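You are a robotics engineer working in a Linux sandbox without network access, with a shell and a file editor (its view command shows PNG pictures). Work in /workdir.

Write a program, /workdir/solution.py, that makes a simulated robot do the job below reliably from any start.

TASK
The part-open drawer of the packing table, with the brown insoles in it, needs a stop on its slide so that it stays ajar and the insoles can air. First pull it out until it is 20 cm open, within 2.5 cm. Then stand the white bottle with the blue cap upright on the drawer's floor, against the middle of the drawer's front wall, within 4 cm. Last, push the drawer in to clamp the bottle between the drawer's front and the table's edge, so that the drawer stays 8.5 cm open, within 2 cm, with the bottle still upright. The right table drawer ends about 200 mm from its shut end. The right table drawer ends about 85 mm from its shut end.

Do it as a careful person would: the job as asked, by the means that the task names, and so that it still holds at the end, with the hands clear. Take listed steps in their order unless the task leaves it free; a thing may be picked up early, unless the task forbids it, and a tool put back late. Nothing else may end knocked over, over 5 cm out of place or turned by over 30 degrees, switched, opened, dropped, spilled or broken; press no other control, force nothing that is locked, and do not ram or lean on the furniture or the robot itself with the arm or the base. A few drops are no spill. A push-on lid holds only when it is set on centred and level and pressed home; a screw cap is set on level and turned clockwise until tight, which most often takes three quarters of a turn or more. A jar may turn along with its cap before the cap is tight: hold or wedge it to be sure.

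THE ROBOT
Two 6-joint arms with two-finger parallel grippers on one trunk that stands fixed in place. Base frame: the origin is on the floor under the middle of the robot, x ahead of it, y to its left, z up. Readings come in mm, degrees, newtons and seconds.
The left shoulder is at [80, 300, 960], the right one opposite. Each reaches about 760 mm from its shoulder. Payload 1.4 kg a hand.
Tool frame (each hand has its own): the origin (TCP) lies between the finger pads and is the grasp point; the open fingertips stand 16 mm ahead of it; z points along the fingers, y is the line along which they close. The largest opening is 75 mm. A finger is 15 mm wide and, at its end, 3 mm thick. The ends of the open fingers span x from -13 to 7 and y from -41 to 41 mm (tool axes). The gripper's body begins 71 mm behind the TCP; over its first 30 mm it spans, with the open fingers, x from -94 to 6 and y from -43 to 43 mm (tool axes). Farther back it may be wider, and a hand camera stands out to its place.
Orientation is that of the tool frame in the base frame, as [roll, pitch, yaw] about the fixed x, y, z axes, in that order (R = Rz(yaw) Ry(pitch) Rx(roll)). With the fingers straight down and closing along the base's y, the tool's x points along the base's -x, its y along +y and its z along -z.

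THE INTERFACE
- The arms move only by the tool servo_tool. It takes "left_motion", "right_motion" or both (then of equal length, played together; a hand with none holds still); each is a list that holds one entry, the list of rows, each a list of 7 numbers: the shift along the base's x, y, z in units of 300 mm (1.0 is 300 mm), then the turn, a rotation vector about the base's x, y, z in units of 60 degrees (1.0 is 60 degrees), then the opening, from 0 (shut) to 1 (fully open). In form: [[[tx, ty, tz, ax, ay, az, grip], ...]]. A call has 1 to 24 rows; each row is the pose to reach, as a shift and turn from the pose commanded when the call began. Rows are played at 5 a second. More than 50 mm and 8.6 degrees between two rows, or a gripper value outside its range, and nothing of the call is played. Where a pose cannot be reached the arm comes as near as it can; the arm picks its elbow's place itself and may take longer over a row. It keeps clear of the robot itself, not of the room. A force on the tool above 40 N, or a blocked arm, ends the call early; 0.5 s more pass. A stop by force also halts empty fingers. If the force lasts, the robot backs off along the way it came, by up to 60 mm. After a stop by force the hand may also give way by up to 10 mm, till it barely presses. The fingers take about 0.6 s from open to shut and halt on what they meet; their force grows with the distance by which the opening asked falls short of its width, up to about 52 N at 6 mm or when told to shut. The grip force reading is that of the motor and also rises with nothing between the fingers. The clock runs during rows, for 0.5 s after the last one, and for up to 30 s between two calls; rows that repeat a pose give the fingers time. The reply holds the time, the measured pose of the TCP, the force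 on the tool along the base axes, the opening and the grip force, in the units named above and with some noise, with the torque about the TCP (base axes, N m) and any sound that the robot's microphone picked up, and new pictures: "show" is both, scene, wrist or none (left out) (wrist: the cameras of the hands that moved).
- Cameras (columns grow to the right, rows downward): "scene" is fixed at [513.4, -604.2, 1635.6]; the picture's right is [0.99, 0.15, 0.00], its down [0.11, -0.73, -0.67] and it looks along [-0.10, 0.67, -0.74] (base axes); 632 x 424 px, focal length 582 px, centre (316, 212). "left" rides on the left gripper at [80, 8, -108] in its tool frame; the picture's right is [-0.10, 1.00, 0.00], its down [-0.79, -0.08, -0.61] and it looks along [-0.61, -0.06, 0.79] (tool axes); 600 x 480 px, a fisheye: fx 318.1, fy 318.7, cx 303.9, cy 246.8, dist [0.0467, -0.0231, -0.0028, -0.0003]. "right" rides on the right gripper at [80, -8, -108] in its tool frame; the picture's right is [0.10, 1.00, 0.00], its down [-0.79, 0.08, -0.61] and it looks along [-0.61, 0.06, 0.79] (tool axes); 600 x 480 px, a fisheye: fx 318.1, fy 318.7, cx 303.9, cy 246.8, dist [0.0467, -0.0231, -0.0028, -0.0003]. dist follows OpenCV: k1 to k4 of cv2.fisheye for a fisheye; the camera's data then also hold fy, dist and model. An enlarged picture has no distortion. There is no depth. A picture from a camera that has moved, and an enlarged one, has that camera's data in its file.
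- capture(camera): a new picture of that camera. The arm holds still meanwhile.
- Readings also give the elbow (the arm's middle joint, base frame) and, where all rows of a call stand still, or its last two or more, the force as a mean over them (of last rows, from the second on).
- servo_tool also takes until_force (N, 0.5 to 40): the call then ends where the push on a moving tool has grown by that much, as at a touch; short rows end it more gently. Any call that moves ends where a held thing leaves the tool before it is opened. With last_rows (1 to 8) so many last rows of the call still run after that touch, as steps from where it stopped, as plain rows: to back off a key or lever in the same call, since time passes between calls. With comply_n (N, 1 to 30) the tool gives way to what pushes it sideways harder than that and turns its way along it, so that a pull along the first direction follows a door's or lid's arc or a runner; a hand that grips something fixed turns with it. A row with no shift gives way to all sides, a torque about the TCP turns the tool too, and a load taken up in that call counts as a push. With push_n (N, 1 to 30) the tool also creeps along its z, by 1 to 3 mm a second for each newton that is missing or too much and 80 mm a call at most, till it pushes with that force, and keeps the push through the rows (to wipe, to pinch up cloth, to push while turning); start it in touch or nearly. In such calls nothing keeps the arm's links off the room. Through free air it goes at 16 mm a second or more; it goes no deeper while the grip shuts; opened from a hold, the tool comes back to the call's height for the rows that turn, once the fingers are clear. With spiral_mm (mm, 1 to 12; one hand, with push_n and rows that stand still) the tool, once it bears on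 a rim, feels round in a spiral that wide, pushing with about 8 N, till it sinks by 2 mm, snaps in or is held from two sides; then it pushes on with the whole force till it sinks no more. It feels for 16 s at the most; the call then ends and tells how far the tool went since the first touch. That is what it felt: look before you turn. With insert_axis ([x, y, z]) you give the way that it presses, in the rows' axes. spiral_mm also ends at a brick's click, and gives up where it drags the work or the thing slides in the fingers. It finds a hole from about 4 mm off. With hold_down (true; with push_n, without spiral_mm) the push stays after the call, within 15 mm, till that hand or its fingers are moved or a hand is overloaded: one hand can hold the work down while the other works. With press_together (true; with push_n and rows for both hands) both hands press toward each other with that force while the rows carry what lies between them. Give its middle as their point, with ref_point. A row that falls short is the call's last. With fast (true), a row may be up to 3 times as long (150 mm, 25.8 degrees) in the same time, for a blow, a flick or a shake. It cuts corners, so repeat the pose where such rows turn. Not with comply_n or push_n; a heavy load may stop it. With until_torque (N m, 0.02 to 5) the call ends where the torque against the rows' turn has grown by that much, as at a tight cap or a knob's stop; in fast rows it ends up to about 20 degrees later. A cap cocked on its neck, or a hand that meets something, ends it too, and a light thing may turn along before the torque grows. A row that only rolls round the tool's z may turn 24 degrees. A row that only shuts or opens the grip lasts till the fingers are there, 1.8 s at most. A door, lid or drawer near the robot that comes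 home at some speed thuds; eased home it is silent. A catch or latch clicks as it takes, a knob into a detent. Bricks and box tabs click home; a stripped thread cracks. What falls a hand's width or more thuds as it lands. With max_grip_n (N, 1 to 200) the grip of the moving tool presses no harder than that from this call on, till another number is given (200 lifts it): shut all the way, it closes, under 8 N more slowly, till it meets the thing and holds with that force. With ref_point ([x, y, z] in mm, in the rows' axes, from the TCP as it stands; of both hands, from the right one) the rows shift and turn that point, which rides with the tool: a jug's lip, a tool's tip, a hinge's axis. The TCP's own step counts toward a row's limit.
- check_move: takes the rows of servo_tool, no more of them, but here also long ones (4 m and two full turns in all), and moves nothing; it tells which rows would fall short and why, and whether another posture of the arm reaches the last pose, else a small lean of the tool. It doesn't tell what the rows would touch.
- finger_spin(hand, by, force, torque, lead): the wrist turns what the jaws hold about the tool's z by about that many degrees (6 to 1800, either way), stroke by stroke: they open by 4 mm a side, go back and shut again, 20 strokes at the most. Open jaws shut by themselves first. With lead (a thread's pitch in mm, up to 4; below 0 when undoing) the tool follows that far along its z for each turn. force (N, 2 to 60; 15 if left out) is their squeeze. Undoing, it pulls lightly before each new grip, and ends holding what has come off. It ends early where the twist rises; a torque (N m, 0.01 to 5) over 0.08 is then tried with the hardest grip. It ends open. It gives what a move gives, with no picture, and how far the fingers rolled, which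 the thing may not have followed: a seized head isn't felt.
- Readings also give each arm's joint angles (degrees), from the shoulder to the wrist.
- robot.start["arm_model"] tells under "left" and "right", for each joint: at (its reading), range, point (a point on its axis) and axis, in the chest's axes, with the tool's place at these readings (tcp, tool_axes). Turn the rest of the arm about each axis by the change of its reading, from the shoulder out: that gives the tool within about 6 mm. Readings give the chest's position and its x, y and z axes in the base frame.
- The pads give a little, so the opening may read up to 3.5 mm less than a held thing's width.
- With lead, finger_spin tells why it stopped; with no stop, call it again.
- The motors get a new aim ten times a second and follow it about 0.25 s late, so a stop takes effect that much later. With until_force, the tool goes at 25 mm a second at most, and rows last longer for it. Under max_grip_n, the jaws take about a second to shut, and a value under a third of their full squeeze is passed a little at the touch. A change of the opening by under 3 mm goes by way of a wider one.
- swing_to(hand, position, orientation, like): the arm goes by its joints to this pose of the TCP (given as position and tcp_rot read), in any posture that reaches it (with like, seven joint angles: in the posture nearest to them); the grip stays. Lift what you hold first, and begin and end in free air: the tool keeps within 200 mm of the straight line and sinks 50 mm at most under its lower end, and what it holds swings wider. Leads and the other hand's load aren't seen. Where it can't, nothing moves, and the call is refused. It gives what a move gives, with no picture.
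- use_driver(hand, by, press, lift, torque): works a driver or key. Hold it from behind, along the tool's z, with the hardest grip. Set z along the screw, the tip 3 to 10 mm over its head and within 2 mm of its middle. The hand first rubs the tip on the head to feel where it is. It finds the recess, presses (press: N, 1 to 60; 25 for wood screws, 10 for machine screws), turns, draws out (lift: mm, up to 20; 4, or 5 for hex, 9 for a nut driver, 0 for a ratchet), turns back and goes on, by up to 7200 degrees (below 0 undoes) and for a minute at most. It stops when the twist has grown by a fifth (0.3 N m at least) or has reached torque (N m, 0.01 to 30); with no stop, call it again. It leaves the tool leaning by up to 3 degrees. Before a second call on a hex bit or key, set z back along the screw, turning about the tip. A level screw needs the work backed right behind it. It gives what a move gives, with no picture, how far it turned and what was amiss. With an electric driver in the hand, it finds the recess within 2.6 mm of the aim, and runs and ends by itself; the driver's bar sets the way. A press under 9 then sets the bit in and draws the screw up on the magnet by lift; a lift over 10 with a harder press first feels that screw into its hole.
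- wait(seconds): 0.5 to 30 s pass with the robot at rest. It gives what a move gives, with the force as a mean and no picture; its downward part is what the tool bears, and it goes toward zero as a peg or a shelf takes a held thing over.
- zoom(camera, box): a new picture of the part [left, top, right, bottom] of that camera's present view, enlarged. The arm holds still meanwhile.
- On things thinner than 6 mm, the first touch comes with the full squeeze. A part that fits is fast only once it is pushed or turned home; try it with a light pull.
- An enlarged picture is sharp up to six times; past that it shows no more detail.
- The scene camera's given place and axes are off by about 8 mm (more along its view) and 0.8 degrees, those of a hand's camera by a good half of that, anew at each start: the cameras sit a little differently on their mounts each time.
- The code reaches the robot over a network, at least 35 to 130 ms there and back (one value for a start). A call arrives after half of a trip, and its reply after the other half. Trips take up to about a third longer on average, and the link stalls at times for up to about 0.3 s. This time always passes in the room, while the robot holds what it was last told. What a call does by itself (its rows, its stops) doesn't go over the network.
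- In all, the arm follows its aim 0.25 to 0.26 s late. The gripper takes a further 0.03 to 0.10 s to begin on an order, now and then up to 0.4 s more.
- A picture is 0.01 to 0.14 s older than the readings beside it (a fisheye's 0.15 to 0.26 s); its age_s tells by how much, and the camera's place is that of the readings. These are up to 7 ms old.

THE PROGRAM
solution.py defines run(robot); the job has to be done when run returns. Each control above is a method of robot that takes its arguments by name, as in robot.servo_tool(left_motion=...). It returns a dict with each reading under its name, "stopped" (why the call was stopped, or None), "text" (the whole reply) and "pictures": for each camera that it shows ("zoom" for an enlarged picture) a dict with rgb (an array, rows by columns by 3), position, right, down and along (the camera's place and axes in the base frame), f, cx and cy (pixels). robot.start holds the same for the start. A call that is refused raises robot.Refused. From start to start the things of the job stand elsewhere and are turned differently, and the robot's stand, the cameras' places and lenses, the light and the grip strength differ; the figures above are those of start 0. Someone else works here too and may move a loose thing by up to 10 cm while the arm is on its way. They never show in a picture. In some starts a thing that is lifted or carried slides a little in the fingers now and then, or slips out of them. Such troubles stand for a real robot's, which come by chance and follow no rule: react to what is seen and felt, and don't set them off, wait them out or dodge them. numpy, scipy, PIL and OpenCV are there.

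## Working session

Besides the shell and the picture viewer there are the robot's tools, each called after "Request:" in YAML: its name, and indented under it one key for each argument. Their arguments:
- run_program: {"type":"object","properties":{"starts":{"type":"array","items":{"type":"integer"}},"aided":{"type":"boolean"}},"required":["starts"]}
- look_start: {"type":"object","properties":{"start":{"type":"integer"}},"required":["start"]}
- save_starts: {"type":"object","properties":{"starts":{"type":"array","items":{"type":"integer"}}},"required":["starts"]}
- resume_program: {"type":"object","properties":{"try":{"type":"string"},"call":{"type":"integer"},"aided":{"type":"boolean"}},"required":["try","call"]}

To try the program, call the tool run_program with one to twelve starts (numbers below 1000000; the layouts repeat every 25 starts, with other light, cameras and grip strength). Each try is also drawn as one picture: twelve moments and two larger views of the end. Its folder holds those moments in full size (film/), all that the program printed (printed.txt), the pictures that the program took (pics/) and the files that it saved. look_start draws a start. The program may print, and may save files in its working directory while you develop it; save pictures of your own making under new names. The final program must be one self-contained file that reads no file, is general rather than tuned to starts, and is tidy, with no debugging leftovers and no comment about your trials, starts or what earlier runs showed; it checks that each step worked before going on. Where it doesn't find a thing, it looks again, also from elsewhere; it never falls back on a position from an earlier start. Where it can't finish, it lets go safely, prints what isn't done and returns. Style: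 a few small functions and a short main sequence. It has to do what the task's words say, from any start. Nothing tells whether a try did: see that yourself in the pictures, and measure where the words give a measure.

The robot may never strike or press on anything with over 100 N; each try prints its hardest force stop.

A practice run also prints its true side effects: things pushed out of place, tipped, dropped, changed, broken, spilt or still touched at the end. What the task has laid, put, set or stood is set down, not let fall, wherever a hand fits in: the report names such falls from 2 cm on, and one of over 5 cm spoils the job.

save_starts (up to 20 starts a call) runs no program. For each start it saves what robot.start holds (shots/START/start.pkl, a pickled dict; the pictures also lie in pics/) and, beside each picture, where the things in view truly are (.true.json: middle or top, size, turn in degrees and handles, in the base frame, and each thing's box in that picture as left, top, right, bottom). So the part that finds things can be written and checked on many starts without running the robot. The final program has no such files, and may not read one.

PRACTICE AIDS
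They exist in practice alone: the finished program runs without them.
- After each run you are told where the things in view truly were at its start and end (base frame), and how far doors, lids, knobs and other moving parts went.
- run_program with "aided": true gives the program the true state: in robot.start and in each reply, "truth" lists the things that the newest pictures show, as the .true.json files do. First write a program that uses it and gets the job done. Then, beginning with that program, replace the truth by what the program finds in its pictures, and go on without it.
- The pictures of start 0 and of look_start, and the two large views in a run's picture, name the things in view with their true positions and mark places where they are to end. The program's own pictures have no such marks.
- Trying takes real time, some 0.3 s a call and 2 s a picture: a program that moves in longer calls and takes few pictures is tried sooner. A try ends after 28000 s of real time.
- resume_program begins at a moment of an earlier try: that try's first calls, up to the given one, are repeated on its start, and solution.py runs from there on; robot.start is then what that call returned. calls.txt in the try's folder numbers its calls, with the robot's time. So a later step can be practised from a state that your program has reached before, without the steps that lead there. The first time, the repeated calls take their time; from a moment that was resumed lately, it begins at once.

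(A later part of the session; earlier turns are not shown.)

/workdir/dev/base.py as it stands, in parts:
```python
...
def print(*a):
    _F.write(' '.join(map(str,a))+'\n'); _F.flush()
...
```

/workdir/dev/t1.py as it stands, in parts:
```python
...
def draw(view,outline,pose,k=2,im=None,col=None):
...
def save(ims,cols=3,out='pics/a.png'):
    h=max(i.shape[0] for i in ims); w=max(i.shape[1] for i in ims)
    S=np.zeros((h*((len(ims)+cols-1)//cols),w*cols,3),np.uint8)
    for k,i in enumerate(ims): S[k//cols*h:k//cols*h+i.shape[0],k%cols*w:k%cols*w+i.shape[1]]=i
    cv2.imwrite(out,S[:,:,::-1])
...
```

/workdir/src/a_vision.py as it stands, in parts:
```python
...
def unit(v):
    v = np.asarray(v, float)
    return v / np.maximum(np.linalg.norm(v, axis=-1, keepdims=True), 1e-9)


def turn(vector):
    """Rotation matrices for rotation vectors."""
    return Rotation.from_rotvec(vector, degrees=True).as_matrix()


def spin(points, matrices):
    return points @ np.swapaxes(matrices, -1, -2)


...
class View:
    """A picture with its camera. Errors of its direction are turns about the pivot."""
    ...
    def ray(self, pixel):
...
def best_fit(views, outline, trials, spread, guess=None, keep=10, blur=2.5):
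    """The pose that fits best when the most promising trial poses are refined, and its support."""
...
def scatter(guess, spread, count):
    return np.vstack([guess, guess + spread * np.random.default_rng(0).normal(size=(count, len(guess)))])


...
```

```bash
cd /workdir; cat dev/base.py; echo ------; cat dev/e3.py; echo ------; cat dev/t1.py; echo -----; cat dev/kin.py; echo ----; cat dev/show.py; cat dev/sheet.py
```

```text
import pickle, numpy as np
from scipy.spatial.transform import Rotation as Rot
LOG=[]
_F=open('trace.txt','w')
def print(*a):
    _F.write(' '.join(map(str,a))+'\n'); _F.flush()
def tool(yaw,dip,roll=0):
    D=np.diag([-1.,1,-1])
    return Rot.from_euler('z',yaw,degrees=True).as_matrix()@Rot.from_euler('y',dip-90,degrees=True).as_matrix()@D@Rot.from_euler('z',roll,degrees=True).as_matrix()
class Arm:
    def __init__(s,robot,hand):
        s.robot=robot; s.hand=hand; s.r=robot.start; s.grip=1.0
    @property
    def p(s): return np.array(s.r[s.hand+'_position'],float)
    @property
    def R(s): return Rot.from_euler('xyz',s.r[s.hand+'_tcp_rot'],degrees=True).as_matrix()
    def step(s,d,rv=(0,0,0),grip=None,mm=30,hold=1,**k):
        d=np.array(d,float); rv=np.array(rv,float)
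        if grip is not None: s.grip=grip
        n=int(max(1,np.ceil(np.linalg.norm(d)/mm),np.ceil(np.linalg.norm(rv)/7)))
        n=min(n,24-hold)
        rows=[[*(d*i/n/300),*(rv*i/n/60),s.grip] for i in range(1,n+1)]
        rows+=[rows[-1]]*hold
        s.r=s.robot.servo_tool(**{s.hand+'_motion':[[list(map(float,r)) for r in rows]]},**k)
        h=s.hand
        print(h,'t',s.r['time'],'p',s.r[h+'_position'],'rot',s.r[h+'_tcp_rot'],'F',s.r[h+'_ft_force'],'gap',s.r[h+'_finger_gap'],s.r[h+'_grip_force'],'q',s.r[h+'_joint angles'],s.r['stopped'])
        return s.r
    def go(s,p,R=None,**k):
        rv=(0,0,0) if R is None else Rot.from_matrix(R@s.R.T).as_rotvec(degrees=True)
        print('go',np.round(p,1))
        return s.step(np.array(p)-s.p,rv,**k)
def keep(name,r):
    LOG.append((name,r)); pickle.dump(LOG,open('log.pkl','wb'))
def truth(r,name):
    return [t for t in r['truth'] if t['name']==name][0]
def frame(z,y):
    z=np.array(z,float); z/=np.linalg.norm(z); y=np.array(y,float); y-=z*(y@z); y/=np.linalg.norm(y)
    return np.array([np.cross(y,z),y,z]).T
def handle_R(side,lean=.35,tip=.3):
    z=np.array([lean,-side*tip,-1.]); y=np.cross(z,[0,side,0])
    R=frame(z,y)
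    if R[1,0]*side<0: R=frame(z,-y)
    return R
------
def run(robot):
    keep('start',robot.start)
    h=np.array(truth(robot.start,'right table drawer')['handles'][0])
    b=np.array(truth(robot.start,'sole wash bottle')['centre'])
    L=Arm(robot,'left'); R=Arm(robot,'right')
    def look(a,name,p,Rm,show='wrist',**k):
        a.go(p,Rm,**k); keep(name,a.go(p,Rm,show=show))
    look(L,'A1',[h[0]-20,h[1]+20,940],tool(-10,75))
    HR=handle_R(1)
    look(L,'B0',h-HR[:,2]*130,HR,grip=.5)
    L.go(h,HR); keep('B2',L.go(h,HR,show='wrist'))
    L.step([0,0,0],grip=0,hold=4)
    x=L.p[0]-60
    L.step([-60,0,0],mm=8)
    for i in range(2): L.step([x-L.p[0],0,0],mm=8)
    L.step([0,0,0],grip=.45,hold=3)
    keep('B6',L.step(-HR[:,2]*130,show='wrist'))
    h=np.array(truth(L.r,'right table drawer')['handles'][0]); print(h)
    look(L,'O0',[h[0]+75,h[1]+210,900],tool(-90,75),show='both',grip=1)
    b=np.array(truth(L.r,'sole wash bottle')['centre'])
    yaw=np.degrees(np.arctan2(b[1]+300,b[0]-60)); G=tool(yaw,15); u=np.array([np.cos(np.radians(yaw)),np.sin(np.radians(yaw)),0])
    cap=np.array([b[0],b[1],992])
    look(R,'C0',cap-u*130,G,show='both')
    b=np.array(truth(R.r,'sole wash bottle')['centre']);cap=np.array([b[0],b[1],992])
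    look(R,'C1',cap-u*60,G)
    b=np.array(truth(R.r,'sole wash bottle')['centre']);cap=np.array([b[0],b[1],992])
    look(R,'C2',cap,G)
    R.step([0,0,0],grip=0,hold=4,max_grip_n=40)
    keep('C4',R.step([5,2,45],mm=8,show='wrist'))
    print(truth(R.r,'sole wash bottle'))
    G=tool(25,20-5)
    look(R,'D0',[h[0]+85+30,h[1],1015],G,show='both',mm=15); print(truth(R.r,'sole wash bottle'))
    look(R,'D1',[h[0]+85+15,h[1],872],G,show='both',mm=15); print(truth(R.r,'sole wash bottle')); keep('D1l',robot.capture(camera='left'))
    look(R,'D2',[h[0]+85+3,h[1],867],G,mm=5); print(truth(R.r,'sole wash bottle')); keep('D2l',robot.capture(camera='left'))
    R.step([0,0,-15],mm=4);R.step([0,0,-15],mm=4); keep('D3l',robot.capture(camera='left')); print(truth(LOG[-1][1],'sole wash bottle'))
    R.step([0,0,0],grip=1,hold=4)
    R.step(-G[:,2]*80+[0,0,30]); R.go([380,-250,950],tool(10,45))
    keep('D4l',robot.capture(camera='left')); print(truth(LOG[-1][1],'sole wash bottle'))
    L.go(L.p+[-100,0,30]); look(L,'E0',h-HR[:,2]*130,HR,grip=.5)
    L.go(h,HR); L.go(h,HR)
    L.step([0,0,0],grip=0,hold=4)
    L.step([100,0,0],mm=8)
    for i in range(8):
        L.step([8,0,0],mm=4,show='scene')
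        print(truth(L.r,'right table drawer')['now'],truth(L.r,'sole wash bottle'))
    L.step([0,0,0],grip=.45,hold=3)
    keep('E6',L.step(-HR[:,2]*130,show='wrist'))
    look(L,'O1',[h[0]+150,h[1]+210,900],tool(-90,75),show='both',grip=1)
    print(truth(L.r,'right table drawer')['now'],truth(L.r,'sole wash bottle'))
------
import sys,pickle,json,time; sys.path[:0]=['src','dev']
from a_vision import *
import a_vision as V
np.set_printoptions(precision=1,suppress=True,linewidth=160)
def draw(view,outline,pose,k=2,im=None,col=None):
    px,n,sh,sd=trace(view,outline,pose)
    if im is None: im=cv2.resize(view.rgb,None,fx=k,fy=k,interpolation=cv2.INTER_CUBIC)
    for u,nn,s,d in zip(px[0],n[0],sh[0],sd):
        if s>.5:
            u=(u+.5)*k-.5
            cv2.circle(im,(int(u[0]*16),int(u[1]*16)),24,col or ((255,0,0) if d else (0,255,0)),-1,cv2.LINE_AA,4)
            if d: cv2.line(im,(int(u[0]),int(u[1])),(int(u[0]+nn[0]*6),int(u[1]+nn[1]*6)),(255,0,0))
    return im
def save(ims,cols=3,out='pics/a.png'):
    h=max(i.shape[0] for i in ims); w=max(i.shape[1] for i in ims)
    S=np.zeros((h*((len(ims)+cols-1)//cols),w*cols,3),np.uint8)
    for k,i in enumerate(ims): S[k//cols*h:k//cols*h+i.shape[0],k%cols*w:k%cols*w+i.shape[1]]=i
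    cv2.imwrite(out,S[:,:,::-1])
def true_drawer(T):
    t=[x for x in T if x['name']=='right table drawer'][0]; h=t['handles'][0]
    return np.array([h[0]-V.HANDLE[0],h[1],704,0,t['now']])
if __name__=='__main__':
    ims=[]
    for s in range(25):
        st=pickle.load(open(f'shots/{s}/start.pkl','rb')); T=json.load(open(f'shots/{s}/pics/000_scene.true.json'))['things']
        v=View(st['pictures']['scene']); g=np.r_[true_drawer(T),0,0,0]; sp=np.array([12,12,8,1,5,.6,.6,.6])
        t=time.time(); p,sc=best_fit([v],drawer_outline,scatter(g,sp,2000),sp,g)
        print(s,p-g,round(sc,2),round(time.time()-t,1))
        if s in(0,1,12,21): ims.append(draw(v,drawer_outline,p,1.5))
    save(ims,2)
-----
import pickle,numpy as np
from scipy.spatial.transform import Rotation as Rot
from scipy.optimize import least_squares
st=pickle.load(open('/workdir/shots/0/start.pkl','rb'))
M=st['arm_model']
def fk(hand,q,allp=False):
    m=M[hand]; R=np.eye(3); t=np.zeros(3); pts=[]
    for i in range(7):
        a=np.array(m['axis'][i]); p=np.array(m['point'][i])
        pts.append(R@p+t+[0,0,960])
        if not a.any(): continue
        Ri=Rot.from_rotvec(a/np.linalg.norm(a)*np.radians(q[i]-m['at'][i])).as_matrix()
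        t=t+R@(p-Ri@p); R=R@Ri
    P=R@np.array(m['tcp'])+t+[0,0,960]; RR=R@np.array(m['tool_axes']).T
    return (P,RR,pts) if allp else (P,RR)
def tool(yaw,dip,roll=0):
    D=np.diag([-1.,1,-1])
    return Rot.from_euler('z',yaw,degrees=True).as_matrix()@Rot.from_euler('y',dip-90,degrees=True).as_matrix()@D@Rot.from_euler('z',roll,degrees=True).as_matrix()
def ik(hand,P,R,q0=None):
    m=M[hand]; idx=[0,1,3,4,5,6]
    lo=np.array(m['range'])[idx,0]; hi=np.array(m['range'])[idx,1]
    def f(x):
        q=np.zeros(7); q[idx]=x
        p,r=fk(hand,q)
        return np.r_[p-P,200*Rot.from_matrix(r@R.T).as_rotvec()]
    x0=np.array(m['at'] if q0 is None else q0)[idx]
    s=least_squares(f,x0,bounds=(lo,hi))
    q=np.zeros(7); q[idx]=s.x
    return q,np.linalg.norm(s.fun)
if __name__=='__main__':
    np.set_printoptions(precision=0,suppress=True)
    for hx,hy in[(322,-20),(322,80),(482,80),(540,80),(540,-20)]:
        for hand,yaw in(('right',90),('left',-90)):
            print('handle',hand,hx,hy,*ik(hand,[hx,hy,745],tool(yaw,90)))
    for b in [(616,-17),(656,-88),(660,30),(701,23),(717,-8),(760,30),(800,0),(760,100)]:
      for dip in (0,10,20,30,40):
        yaw=np.degrees(np.arctan2(b[1]+300,b[0]-60))
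        print('bottle',b,dip,*ik('right',[*b,990],tool(yaw,dip)),*ik('right',[*b,945],tool(yaw,dip)))
    for b in [(404,30),(454,-20),(504,80)]:
      for dip in (0,10,20,30,40):
        yaw=np.degrees(np.arctan2(b[1]+300,b[0]-60))
        print('place',b,dip,*ik('right',[*b,855],tool(yaw,dip)),*ik('right',[*b,855],tool(0,dip)))
----
import sys,pickle
from PIL import Image, ImageDraw
def show(run,names,out='pics/a.png',cols=3,w=600):
    L=dict(pickle.load(open(run+'/log.pkl','rb')))
    ims=[]
    for n in names:
        k,c=n.split(':'); i=Image.fromarray(L[k]['pictures'][c]['rgb']); i=i.resize((w,int(i.height*w/i.width))); ImageDraw.Draw(i).text((3,3),n,fill='yellow'); ims.append(i)
    h=max(i.height for i in ims)
    S=Image.new('RGB',(w*cols,h*((len(ims)+cols-1)//cols)))
    for k,i in enumerate(ims): S.paste(i,((k%cols)*w,(k//cols)*h))
    S.save(out)
if __name__=='__main__': show(sys.argv[1],sys.argv[2:])
import sys
from PIL import Image, ImageDraw
def sheet(files,out,cols=3,w=600):
    ims=[Image.open(f).convert('RGB') for f in files]
    ims=[i.resize((w,int(i.height*w/i.width))) for i in ims]
    h=max(i.height for i in ims)
    S=Image.new('RGB',(w*cols,h*((len(ims)+cols-1)//cols)))
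    for k,(i,f) in enumerate(zip(ims,files)):
        ImageDraw.Draw(i).text((3,3),'/'.join(f.split('/')[-3:]),fill='yellow')
        S.paste(i,((k%cols)*w,(k//cols)*h))
    S.save(out)
if __name__=='__main__': sheet(sys.argv[4:],sys.argv[1],int(sys.argv[2]),int(sys.argv[3]))
```

```bash
cd /workdir; python dev/show.py runs/006_start3 start:scene start:left start:right A1:left B0:left O0:left C0:right C1:right C2:right; python - <<'E'
import pickle
L=pickle.load(open('runs/006_start3/log.pkl','rb'))
for n,r in L: print(n,list(r['pictures']),[t['name'] for t in r['truth']])
print(L[0][1]['truth'])
print({k:v for k,v in L[1][1].items() if k not in('pictures','truth')})
print({k:v for k,v in L[1][1]['pictures']['left'].items() if k!='rgb'})
E
```

```text
start ['scene', 'right', 'left'] ['right table drawer', 'sole wash bottle', 'inside of the right drawer', 'right insole', 'right insole', 'emergency stop button', 'lid', 'red stop button']
A1 ['left'] ['right table drawer', 'sole wash bottle', 'inside of the right drawer', 'lid', 'right insole', 'right insole', 'emergency stop button', 'left insole', 'left insole', 'red stop button']
B0 ['left'] ['right table drawer', 'sole wash bottle', 'inside of the right drawer', 'right insole', 'right insole', 'lid', 'left insole', 'emergency stop button', 'left insole', 'red stop button']
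B2 ['left'] ['right table drawer', 'sole wash bottle', 'inside of the right drawer', 'right insole', 'right insole', 'left insole', 'left insole', 'lid', 'emergency stop button', 'red stop button']
B6 ['left'] ['right table drawer', 'sole wash bottle', 'inside of the right drawer', 'right insole', 'right insole', 'lid', 'emergency stop button', 'left insole', 'left insole', 'red stop button']
O0 ['scene', 'left'] ['right table drawer', 'sole wash bottle', 'inside of the right drawer', 'right insole', 'right insole', 'lid', 'left insole', 'emergency stop button', 'red stop button', 'left insole']
C0 ['scene', 'right'] ['right table drawer', 'sole wash bottle', 'inside of the right drawer', 'lid', 'right insole', 'right insole', 'left insole', 'left insole']
C1 ['right'] ['right table drawer', 'sole wash bottle', 'inside of the right drawer', 'lid', 'right insole', 'right insole', 'left insole', 'left insole', 'sponge', 'detector power button', 'needle detector']
C2 ['right'] ['right table drawer', 'sole wash bottle', 'inside of the right drawer', 'lid', 'right insole', 'right insole', 'left insole', 'left insole', 'sponge', 'detector power button', 'needle detector', 'small right shoe tongue', 'small right shoe of junior size']
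C4 ['right'] ['right table drawer', 'sole wash bottle', 'inside of the right drawer', 'lid', 'right insole', 'right insole', 'left insole', 'left insole', 'sponge', 'detector power button', 'needle detector', 'small right shoe tongue', 'small right shoe of junior size']
D0 ['scene', 'right'] ['right table drawer', 'sole wash bottle', 'inside of the right drawer', 'lid', 'right insole', 'right insole', 'left insole', 'left insole']
D1 ['scene', 'right'] ['right table drawer', 'sole wash bottle', 'inside of the right drawer', 'lid', 'right insole', 'right insole', 'left insole', 'left insole']
D1l ['left'] ['right table drawer', 'sole wash bottle', 'inside of the right drawer', 'lid', 'right insole', 'right insole', 'left insole', 'left insole']
D2 ['right'] ['right table drawer', 'sole wash bottle', 'inside of the right drawer', 'lid', 'right insole', 'right insole', 'left insole', 'left insole']
D2l ['left'] ['right table drawer', 'sole wash bottle', 'inside of the right drawer', 'lid', 'right insole', 'right insole', 'left insole', 'left insole']
D3l ['left'] ['right table drawer', 'sole wash bottle', 'inside of the right drawer', 'lid', 'right insole', 'right insole', 'left insole', 'left insole']
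D4l ['left'] ['right table drawer', 'sole wash bottle', 'inside of the right drawer', 'lid', 'right insole', 'right insole', 'left insole', 'left insole']
E0 ['left'] ['right table drawer', 'sole wash bottle', 'inside of the right drawer', 'lid', 'right insole', 'right insole', 'left insole', 'left insole', 'emergency stop button']
E6 ['left'] ['right table drawer', 'sole wash bottle', 'lid', 'right insole', 'sponge', 'emergency stop button']
O1 ['scene', 'left'] ['right table drawer', 'sole wash bottle', 'lid', 'right insole', 'sponge', 'small right shoe tongue', 'small right shoe of junior size']
[{'name': 'right table drawer', 'centre': [659.0, 80.0, 732.0], 'handles': [[482.0, 80.0, 745.0]], 'moves': 'slides', 'axis': [-1.0, 0.0, 0.0], 'now': 140.0, 'shut_open': [0.0, 340.0]}, {'name': 'sole wash bottle', 'centre': [701.0, 23.0, 919.0], 'size': [56.0, 56.0, 158.0], 'yaw': -157.0, 'tilt': 0, 'foot_top_z': [840.0, 998.0]}, {'name': 'inside of the right drawer', 'top': [733.0, 80.0, 704.0], 'size': [440.0, 360.0], 'yaw': -90.0}, {'name': 'right insole', 'centre': [695.0, 199.0, 709.0], 'size': [72.0, 198.0, 4.0], 'yaw': -92.0, 'tilt': 0, 'foot_top_z': [707.0, 711.0]}, {'name': 'right insole', 'centre': [701.0, 201.0, 706.0], 'size': [72.0, 198.0, 4.0], 'yaw': -89.0, 'tilt': 0, 'foot_top_z': [704.0, 707.0]}, {'name': 'emergency stop button', 'centre': [729.0, -522.0, 929.0], 'handles': [[729.0, -522.0, 934.0]], 'moves': 'slides', 'axis': [0.0, 0.0, -1.0], 'now': 0.0, 'shut_open': [0.0, 8.0]}, {'name': 'lid', 'centre': [701.0, 23.0, 993.0], 'size': [32.0, 32.0, 16.0], 'yaw': -157.0, 'tilt': 0, 'foot_top_z': [985.0, 1001.0]}, {'name': 'red stop button', 'centre': [729.0, -588.0, 912.0], 'handles': [[729.0, -588.0, 918.0]], 'moves': 'slides', 'axis': [0.0, 0.0, -1.0], 'now':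 -0.0, 'shut_open': [0.0, 4.0]}]
{'stopped': None, 'text': "time: 3.4\nleft_position: [462.5, 101.0, 939.9]\nleft_tcp_rot: [-179.8, 15.2, 170.1]\nleft_ft_force: [-1.6, 0.9, 0.3]\nleft_wrist_torque: [-0.04, 0.0, 0.01]\nleft_finger_gap: 75.0\nleft_grip_force: 0.1\nleft_joint angles: [26.3, 36.5, 0.0, 64.6, 64.2, 94.0, 15.8]\nleft_elbow: [219.3, 222.1, 1171.9]\nright_position: [397.0, -302.7, 884.2]\nright_tcp_rot: [-179.7, 0.0, -179.9]\nright_ft_force: [1.4, -0.1, 0.5]\nright_wrist_torque: [0.04, -0.01, -0.01]\nright_finger_gap: 75.0\nright_grip_force: 0.0\nright_joint angles: [-0.3, 26.8, 0.0, 93.4, 59.9, 90.3, -0.3]\nright_elbow: [198.9, -301.2, 1195.9]\nleft joints allow a turn about the tool's z of: [140.0, -100.0]\nchest position: [0.0, -0.0, 960.2]\nchest axes: [[1.0, 0.0, 0.0], [0.0, 1.0, 0.0], [0.0, 0.0, 1.0]]", 'time': 3.4, 'left_position': [462.5, 101.0, 939.9], 'left_tcp_rot': [-179.8, 15.2, 170.1], 'left_ft_force': [-1.6, 0.9, 0.3], 'left_wrist_torque': [-0.04, 0.0, 0.01], 'left_finger_gap': 75.0, 'left_grip_force': 0.1, 'left_joint angles': [26.3, 36.5, 0.0, 64.6, 64.2, 94.0, 15.8], 'left_elbow': [219.3, 222.1, 1171.9], 'right_position': [397.0, -302.7, 884.2], 'right_tcp_rot': [-179.7, 0.0, -179.9], 'right_ft_force': [1.4, -0.1, 0.5], 'right_wrist_torque': [0.04, -0.01, -0.01], 'right_finger_gap': 75.0, 'right_grip_force': 0.0, 'right_joint angles': [-0.3, 26.8, 0.0, 93.4, 59.9, 90.3, -0.3], 'right_elbow': [198.9, -301.2, 1195.9], "left joints allow a turn about the tool's z of": [140.0, -100.0], 'chest position': [0.0, -0.0, 960.2], 'chest axes': [[1.0, 0.0, 0.0], [0.0, 1.0, 0.0], [0.0, 0.0, 1.0]]}
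{'position': array([ 360.2,  127.7, 1022.8]), 'right': array([0.2664, 0.9636, 0.0213]), 'down': array([ 0.5769, -0.1772,  0.7974]), 'along': array([ 0.7721, -0.2001, -0.6031]), 'f': 318.1, 'cx': 303.9, 'cy': 246.8, 'fy': 318.7, 'dist': array([ 0.0467, -0.0231, -0.0028, -0.0003]), 'model': 'fisheye', 'age_s': 0.216}
```

View /workdir/pics/a.png

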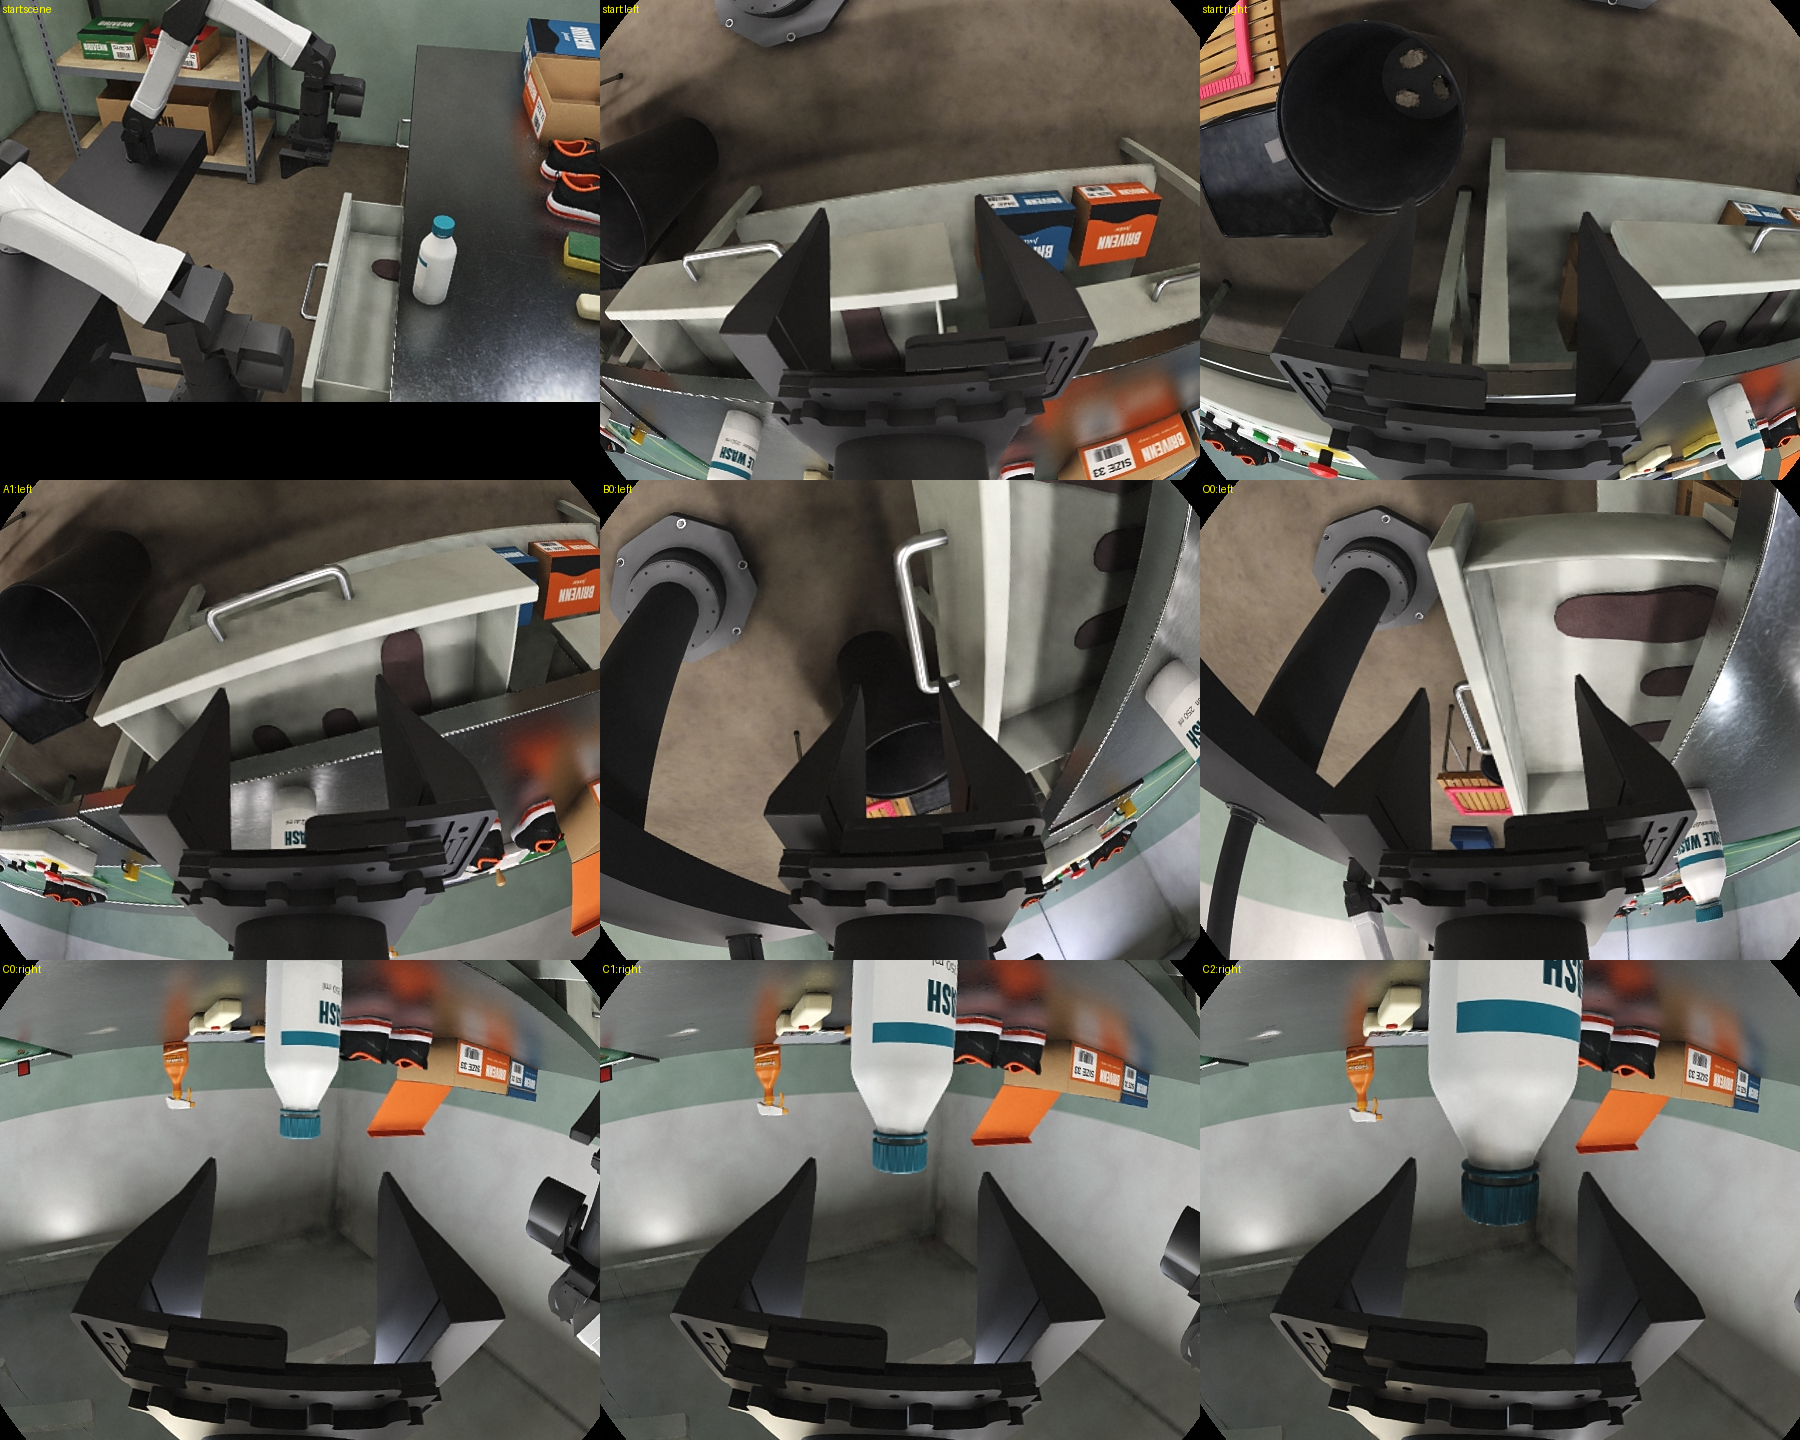

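```bash
cd /workdir; cat > dev/t2.py <<'E'
import sys; sys.path[:0]=['src','dev']
from t1 import *
L=dict(pickle.load(open('runs/006_start3/log.pkl','rb')))
ims=[]
for k,c in (('C0','right'),('B0','left')):
    a=L[k]['pictures'][c]['rgb'][170:430,50:550]
    a=(255*(a/255.)**.55).astype(np.uint8)
    a=cv2.resize(a,None,fx=3,fy=3,interpolation=cv2.INTER_CUBIC)
    for x in range(50,550,50): cv2.putText(a,str(x),((x-50)*3,12),0,.5,(255,255,0)); cv2.line(a,((x-50)*3,0),((x-50)*3,25),(255,255,0))
    for y in range(200,430,50): cv2.putText(a,str(y),(0,(y-170)*3),0,.5,(255,255,0)); cv2.line(a,(0,(y-170)*3),(25,(y-170)*3),(255,255,0))
    ims.append(a)
save(ims,1)
E
python dev/t2.py
```

```text
(no output)
```

View /workdir/pics/a.png

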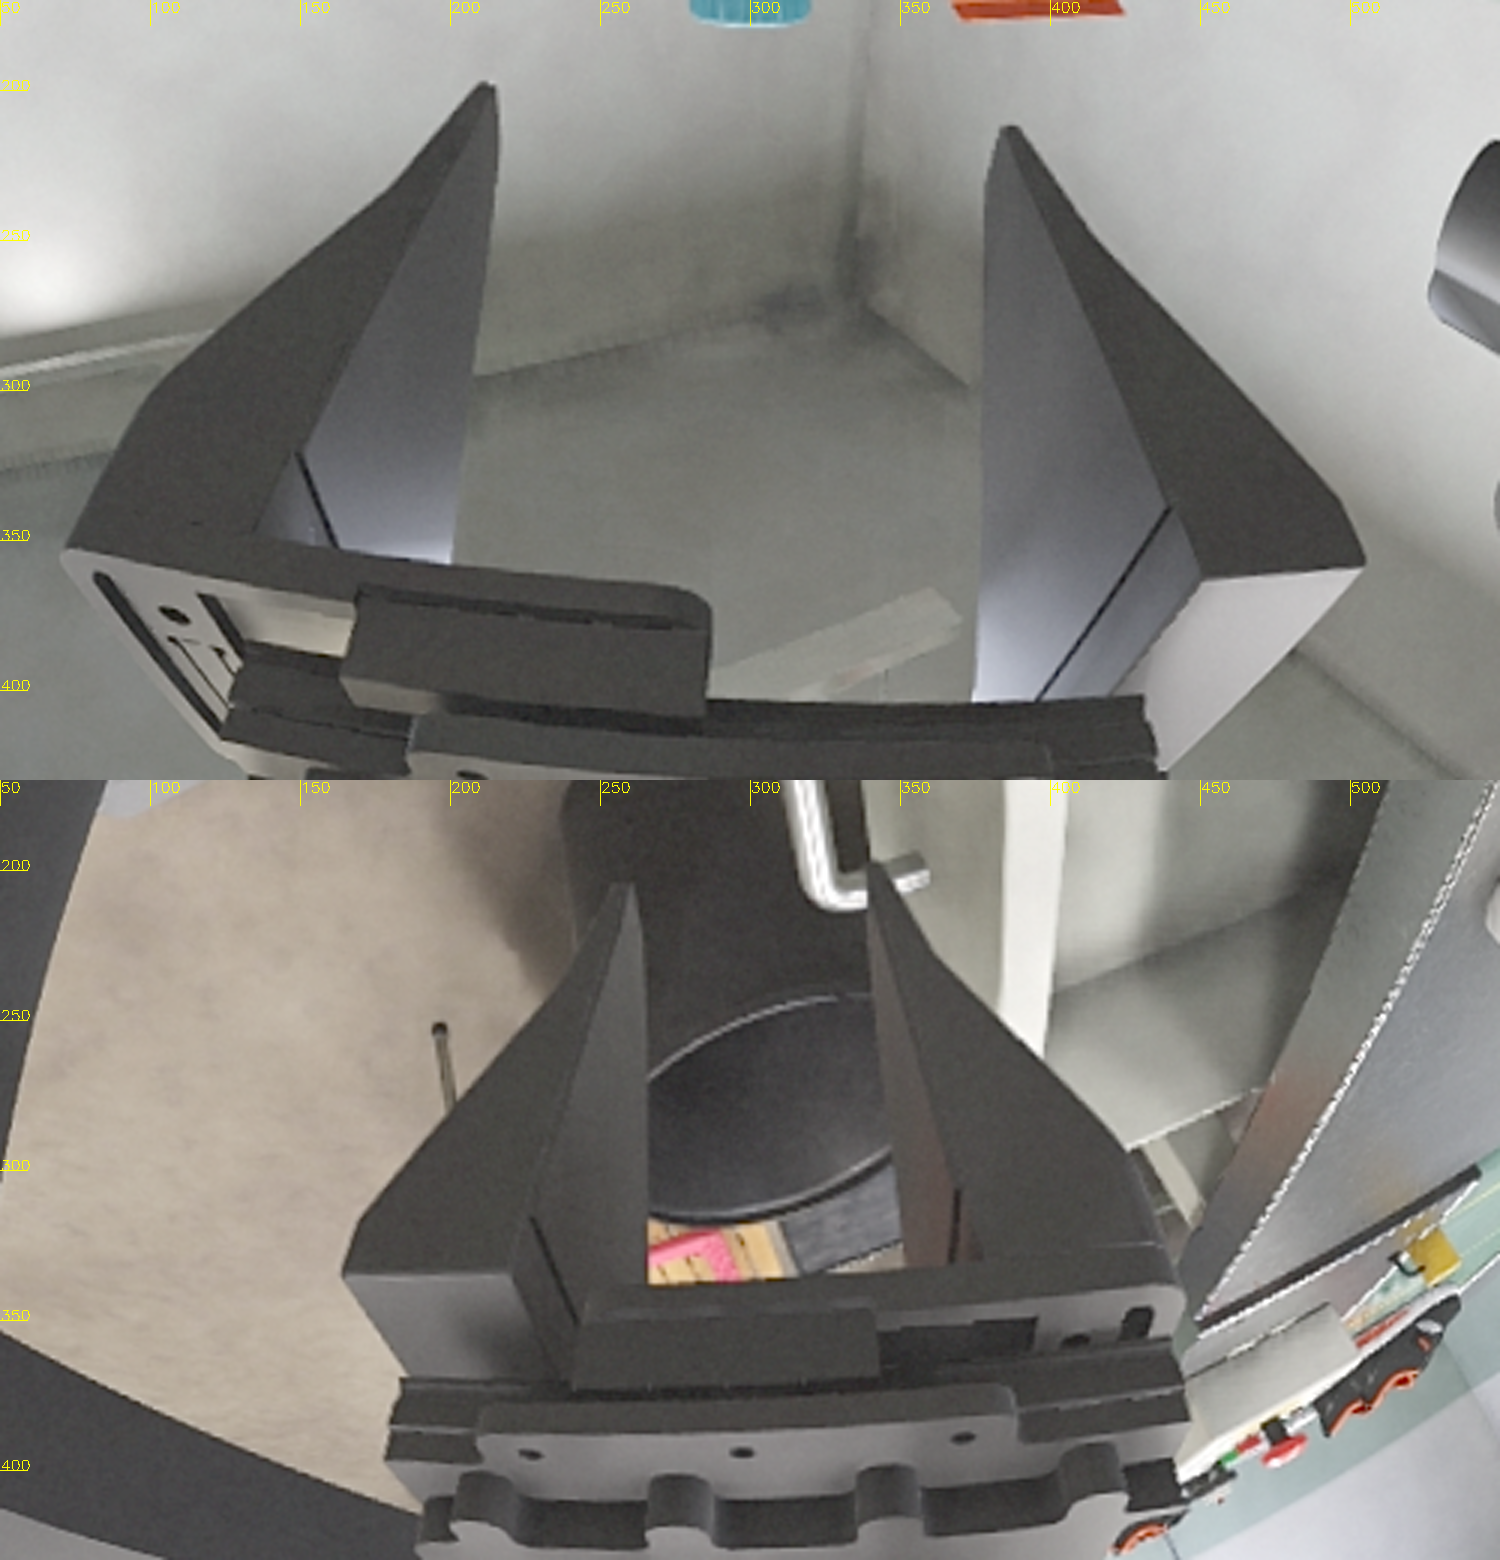

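```bash
cd /workdir; cat > dev/t2.py <<'E'
import sys; sys.path[:0]=['src','dev']
from t1 import *
L=dict(pickle.load(open('runs/006_start3/log.pkl','rb')))
r=L['C0']; pic=r['pictures']['right']
def local(r,hand):
    pic=dict(r['pictures'][hand]); R=Rotation.from_euler('xyz',r[hand+'_tcp_rot'],degrees=True).as_matrix(); p=np.array(r[hand+'_position'])
    pic['position']=(pic['position']-p)@R
    for k in('right','down','along'): pic[k]=pic[k]@R
    return View(pic)
v=local(r,'right'); print(v.place,v.axes.round(3).tolist())
for y,pts in((37.5,[(383,212),(378,232),(374,400),(386,213),(440,340),(449,362)]),(-37.5,[(214,198),(216,215),(200,357),(211,199),(149,321),(135,346)])):
    for u in pts:
        d=v.ray(u); print(u,v.place+d*(y-v.place[1])/d[1])
for s in (0,1,2,3,4,5):
    st=pickle.load(open(f'shots/{s}/start.pkl','rb'))
    for h in('left','right'):
        v=local(st,h); print(s,h,v.place,v.focal,v.centre,v.lens.round(4).tolist(), st[h+'_finger_gap'])
E
python dev/t2.py
```

```text
[  79.6   -7.6 -107.4] [[0.097, -0.787, -0.609], [0.995, 0.079, 0.057], [0.004, -0.612, 0.791]]
(383, 212) [ 5.  37.5 21.7]
(378, 232) [-6.4 37.5 21. ]
(374, 400) [-54.1  37.5 -44.4]
(386, 213) [ 7.2 37.5 17.2]
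(440, 340) [ 12.   37.5 -57.8]
(449, 362) [ 12.9  37.5 -65.9]
(214, 198) [ 17.2 -37.5   0.2]
(216, 215) [  8.5 -37.5   1.5]
(200, 357) [-26.8 -37.5 -43.4]
(211, 199) [ 19.2 -37.5  -4.2]
(149, 321) [ 22.9 -37.5 -65.8]
(135, 346) [ 24.5 -37.5 -74. ]
0 left [  78.7    8.3 -107.8] [318.1 318.7] [303.9 246.8] [-0.0003, -0.0028, -0.0231, 0.0467, 1.0] 74.9
0 right [  79.    -8.  -107.9] [318.1 318.7] [303.9 246.8] [-0.0003, -0.0028, -0.0231, 0.0467, 1.0] 74.9
1 left [  80.3    7.6 -107.7] [318.1 318.7] [303.9 246.8] [-0.0003, -0.0028, -0.0231, 0.0467, 1.0] 75.1
1 right [  80.1   -7.7 -108.2] [318.1 318.7] [303.9 246.8] [-0.0003, -0.0028, -0.0231, 0.0467, 1.0] 75.1
2 left [  80.5    7.  -107.7] [318.1 318.7] [303.9 246.8] [-0.0003, -0.0028, -0.0231, 0.0467, 1.0] 74.9
2 right [  80.8   -7.5 -107.8] [318.1 318.7] [303.9 246.8] [-0.0003, -0.0028, -0.0231, 0.0467, 1.0] 74.9
3 left [  80.     8.5 -107.5] [318.1 318.7] [303.9 246.8] [-0.0003, -0.0028, -0.0231, 0.0467, 1.0] 75.0
3 right [  79.7   -7.8 -108.1] [318.1 318.7] [303.9 246.8] [-0.0003, -0.0028, -0.0231, 0.0467, 1.0] 75.0
4 left [  79.6    8.7 -107.6] [318.1 318.7] [303.9 246.8] [-0.0003, -0.0028, -0.0231, 0.0467, 1.0] 75.0
4 right [  78.9   -8.1 -108. ] [318.1 318.7] [303.9 246.8] [-0.0003, -0.0028, -0.0231, 0.0467, 1.0] 75.0
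5 left [  80.4    7.5 -108.1] [318.1 318.7] [303.9 246.8] [-0.0003, -0.0028, -0.0231, 0.0467, 1.0] 75.0
5 right [  80.2   -7.3 -107.6] [318.1 318.7] [303.9 246.8] [-0.0003, -0.0028, -0.0231, 0.0467, 1.0] 75.0
```

```bash
cd /workdir; cat > dev/t2.py <<'E'
import sys; sys.path[:0]=['src','dev']
from t1 import *
import glob
def local(r,hand):
    pic=dict(r['pictures'][hand]); R=Rotation.from_euler('xyz',r[hand+'_tcp_rot'],degrees=True).as_matrix(); p=np.array(r[hand+'_position'])
    pic['position']=(pic['position']-p)@R
    for k in('right','down','along'): pic[k]=pic[k]@R
    v=View(pic); v.gap=r[hand+'_finger_gap']; v.pivot=np.zeros(3); return v
groups={}
for s in range(25):
    st=pickle.load(open(f'shots/{s}/start.pkl','rb'))
    for h in('left','right'): groups[s,h]=[local(st,h)]
for s in (1,3,8,12,15,21):
    for n,r in pickle.load(open(f'runs/006_start{s}/log.pkl','rb')):
        for h in('left','right'):
            if h in r['pictures'] and n in('A1','B0','B6','O0','E0','E6','C0','C1') and h+'_tcp_rot' in r:
                groups[s,h].append(local(r,h))
                if s==3: print(n,h,groups[s,h][-1].place,groups[s,h][-1].gap)
# vertices: inner bottom, inner kink, tip inner, tip outer, kink, kink, base
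V0=np.array([[-38,0,-40],[-5,0,14],[6,0,16],[7,3,15],[9,8,-12],[15,22,-52],[17,22,-68.]])
def make(Vx):
    def outline(view,poses):
        P=[];A=[]
        for s in(-1,1):
            W=(Vx+[0,view.gap/2,0])*[1,s,1]
            for i,n in enumerate(N):
                a,b=(W[i],W[i+1]) if s*SG>0 else (W[i+1],W[i])
                P+=[a+(b-a)*(k+.5)/n for k in range(n)]; A+=[unit(b-a)]*n
        fix=turn(poses[:,3:])
        return poses[:,None,:3]+spin(np.array(P),fix),spin(np.array(A),fix),np.ones(len(P),bool),np.ones(len(P),bool)
    return outline
N=[12,4,2,10,12,4]; SG=1
sp=np.array([4.5,4.5,4.5,.5,.5,.5])
if __name__=='__main__':
    ims=[]
    for key in [(3,'right'),(3,'left'),(1,'right'),(8,'right')]:
        vs=groups[key]; p,sc=best_fit(vs,make(V0),scatter(np.zeros(6),sp,2000),sp,np.zeros(6)); print(key,p,sc)
        ims.append(draw(vs[-1],make(V0),p,1.5))
    save(ims,2)
E
python dev/t2.py
```

```text
A1 left [  79.9    8.3 -107.7] 75.0
B0 left [  80.4    7.5 -107.8] 38.1
B6 left [  80.1    7.4 -107.6] 33.9
O0 left [  80.     7.4 -108.1] 74.7
C0 right [  79.6   -7.6 -107.4] 75.0
C1 right [  79.6   -7.6 -107.5] 75.0
E0 left [  80.3    7.6 -107.8] 37.5
E6 left [  80.     7.1 -107.9] 33.9
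(3, 'right') [ 0.4 -2.9 -2.  -0.1  0.4  0.1] 0.4588918016326105
(3, 'left') [-5.  -2.4 10.7 -0.3  1.6 -0.1] 0.4795022205108275
(1, 'right') [ 2.8 -4.4 -2.6 -0.3  0.3  0.2] 0.4551810190993281
(8, 'right') [-3.8  0.2 -1.  -0.1  0.6  0.1] 0.566184946542467
```

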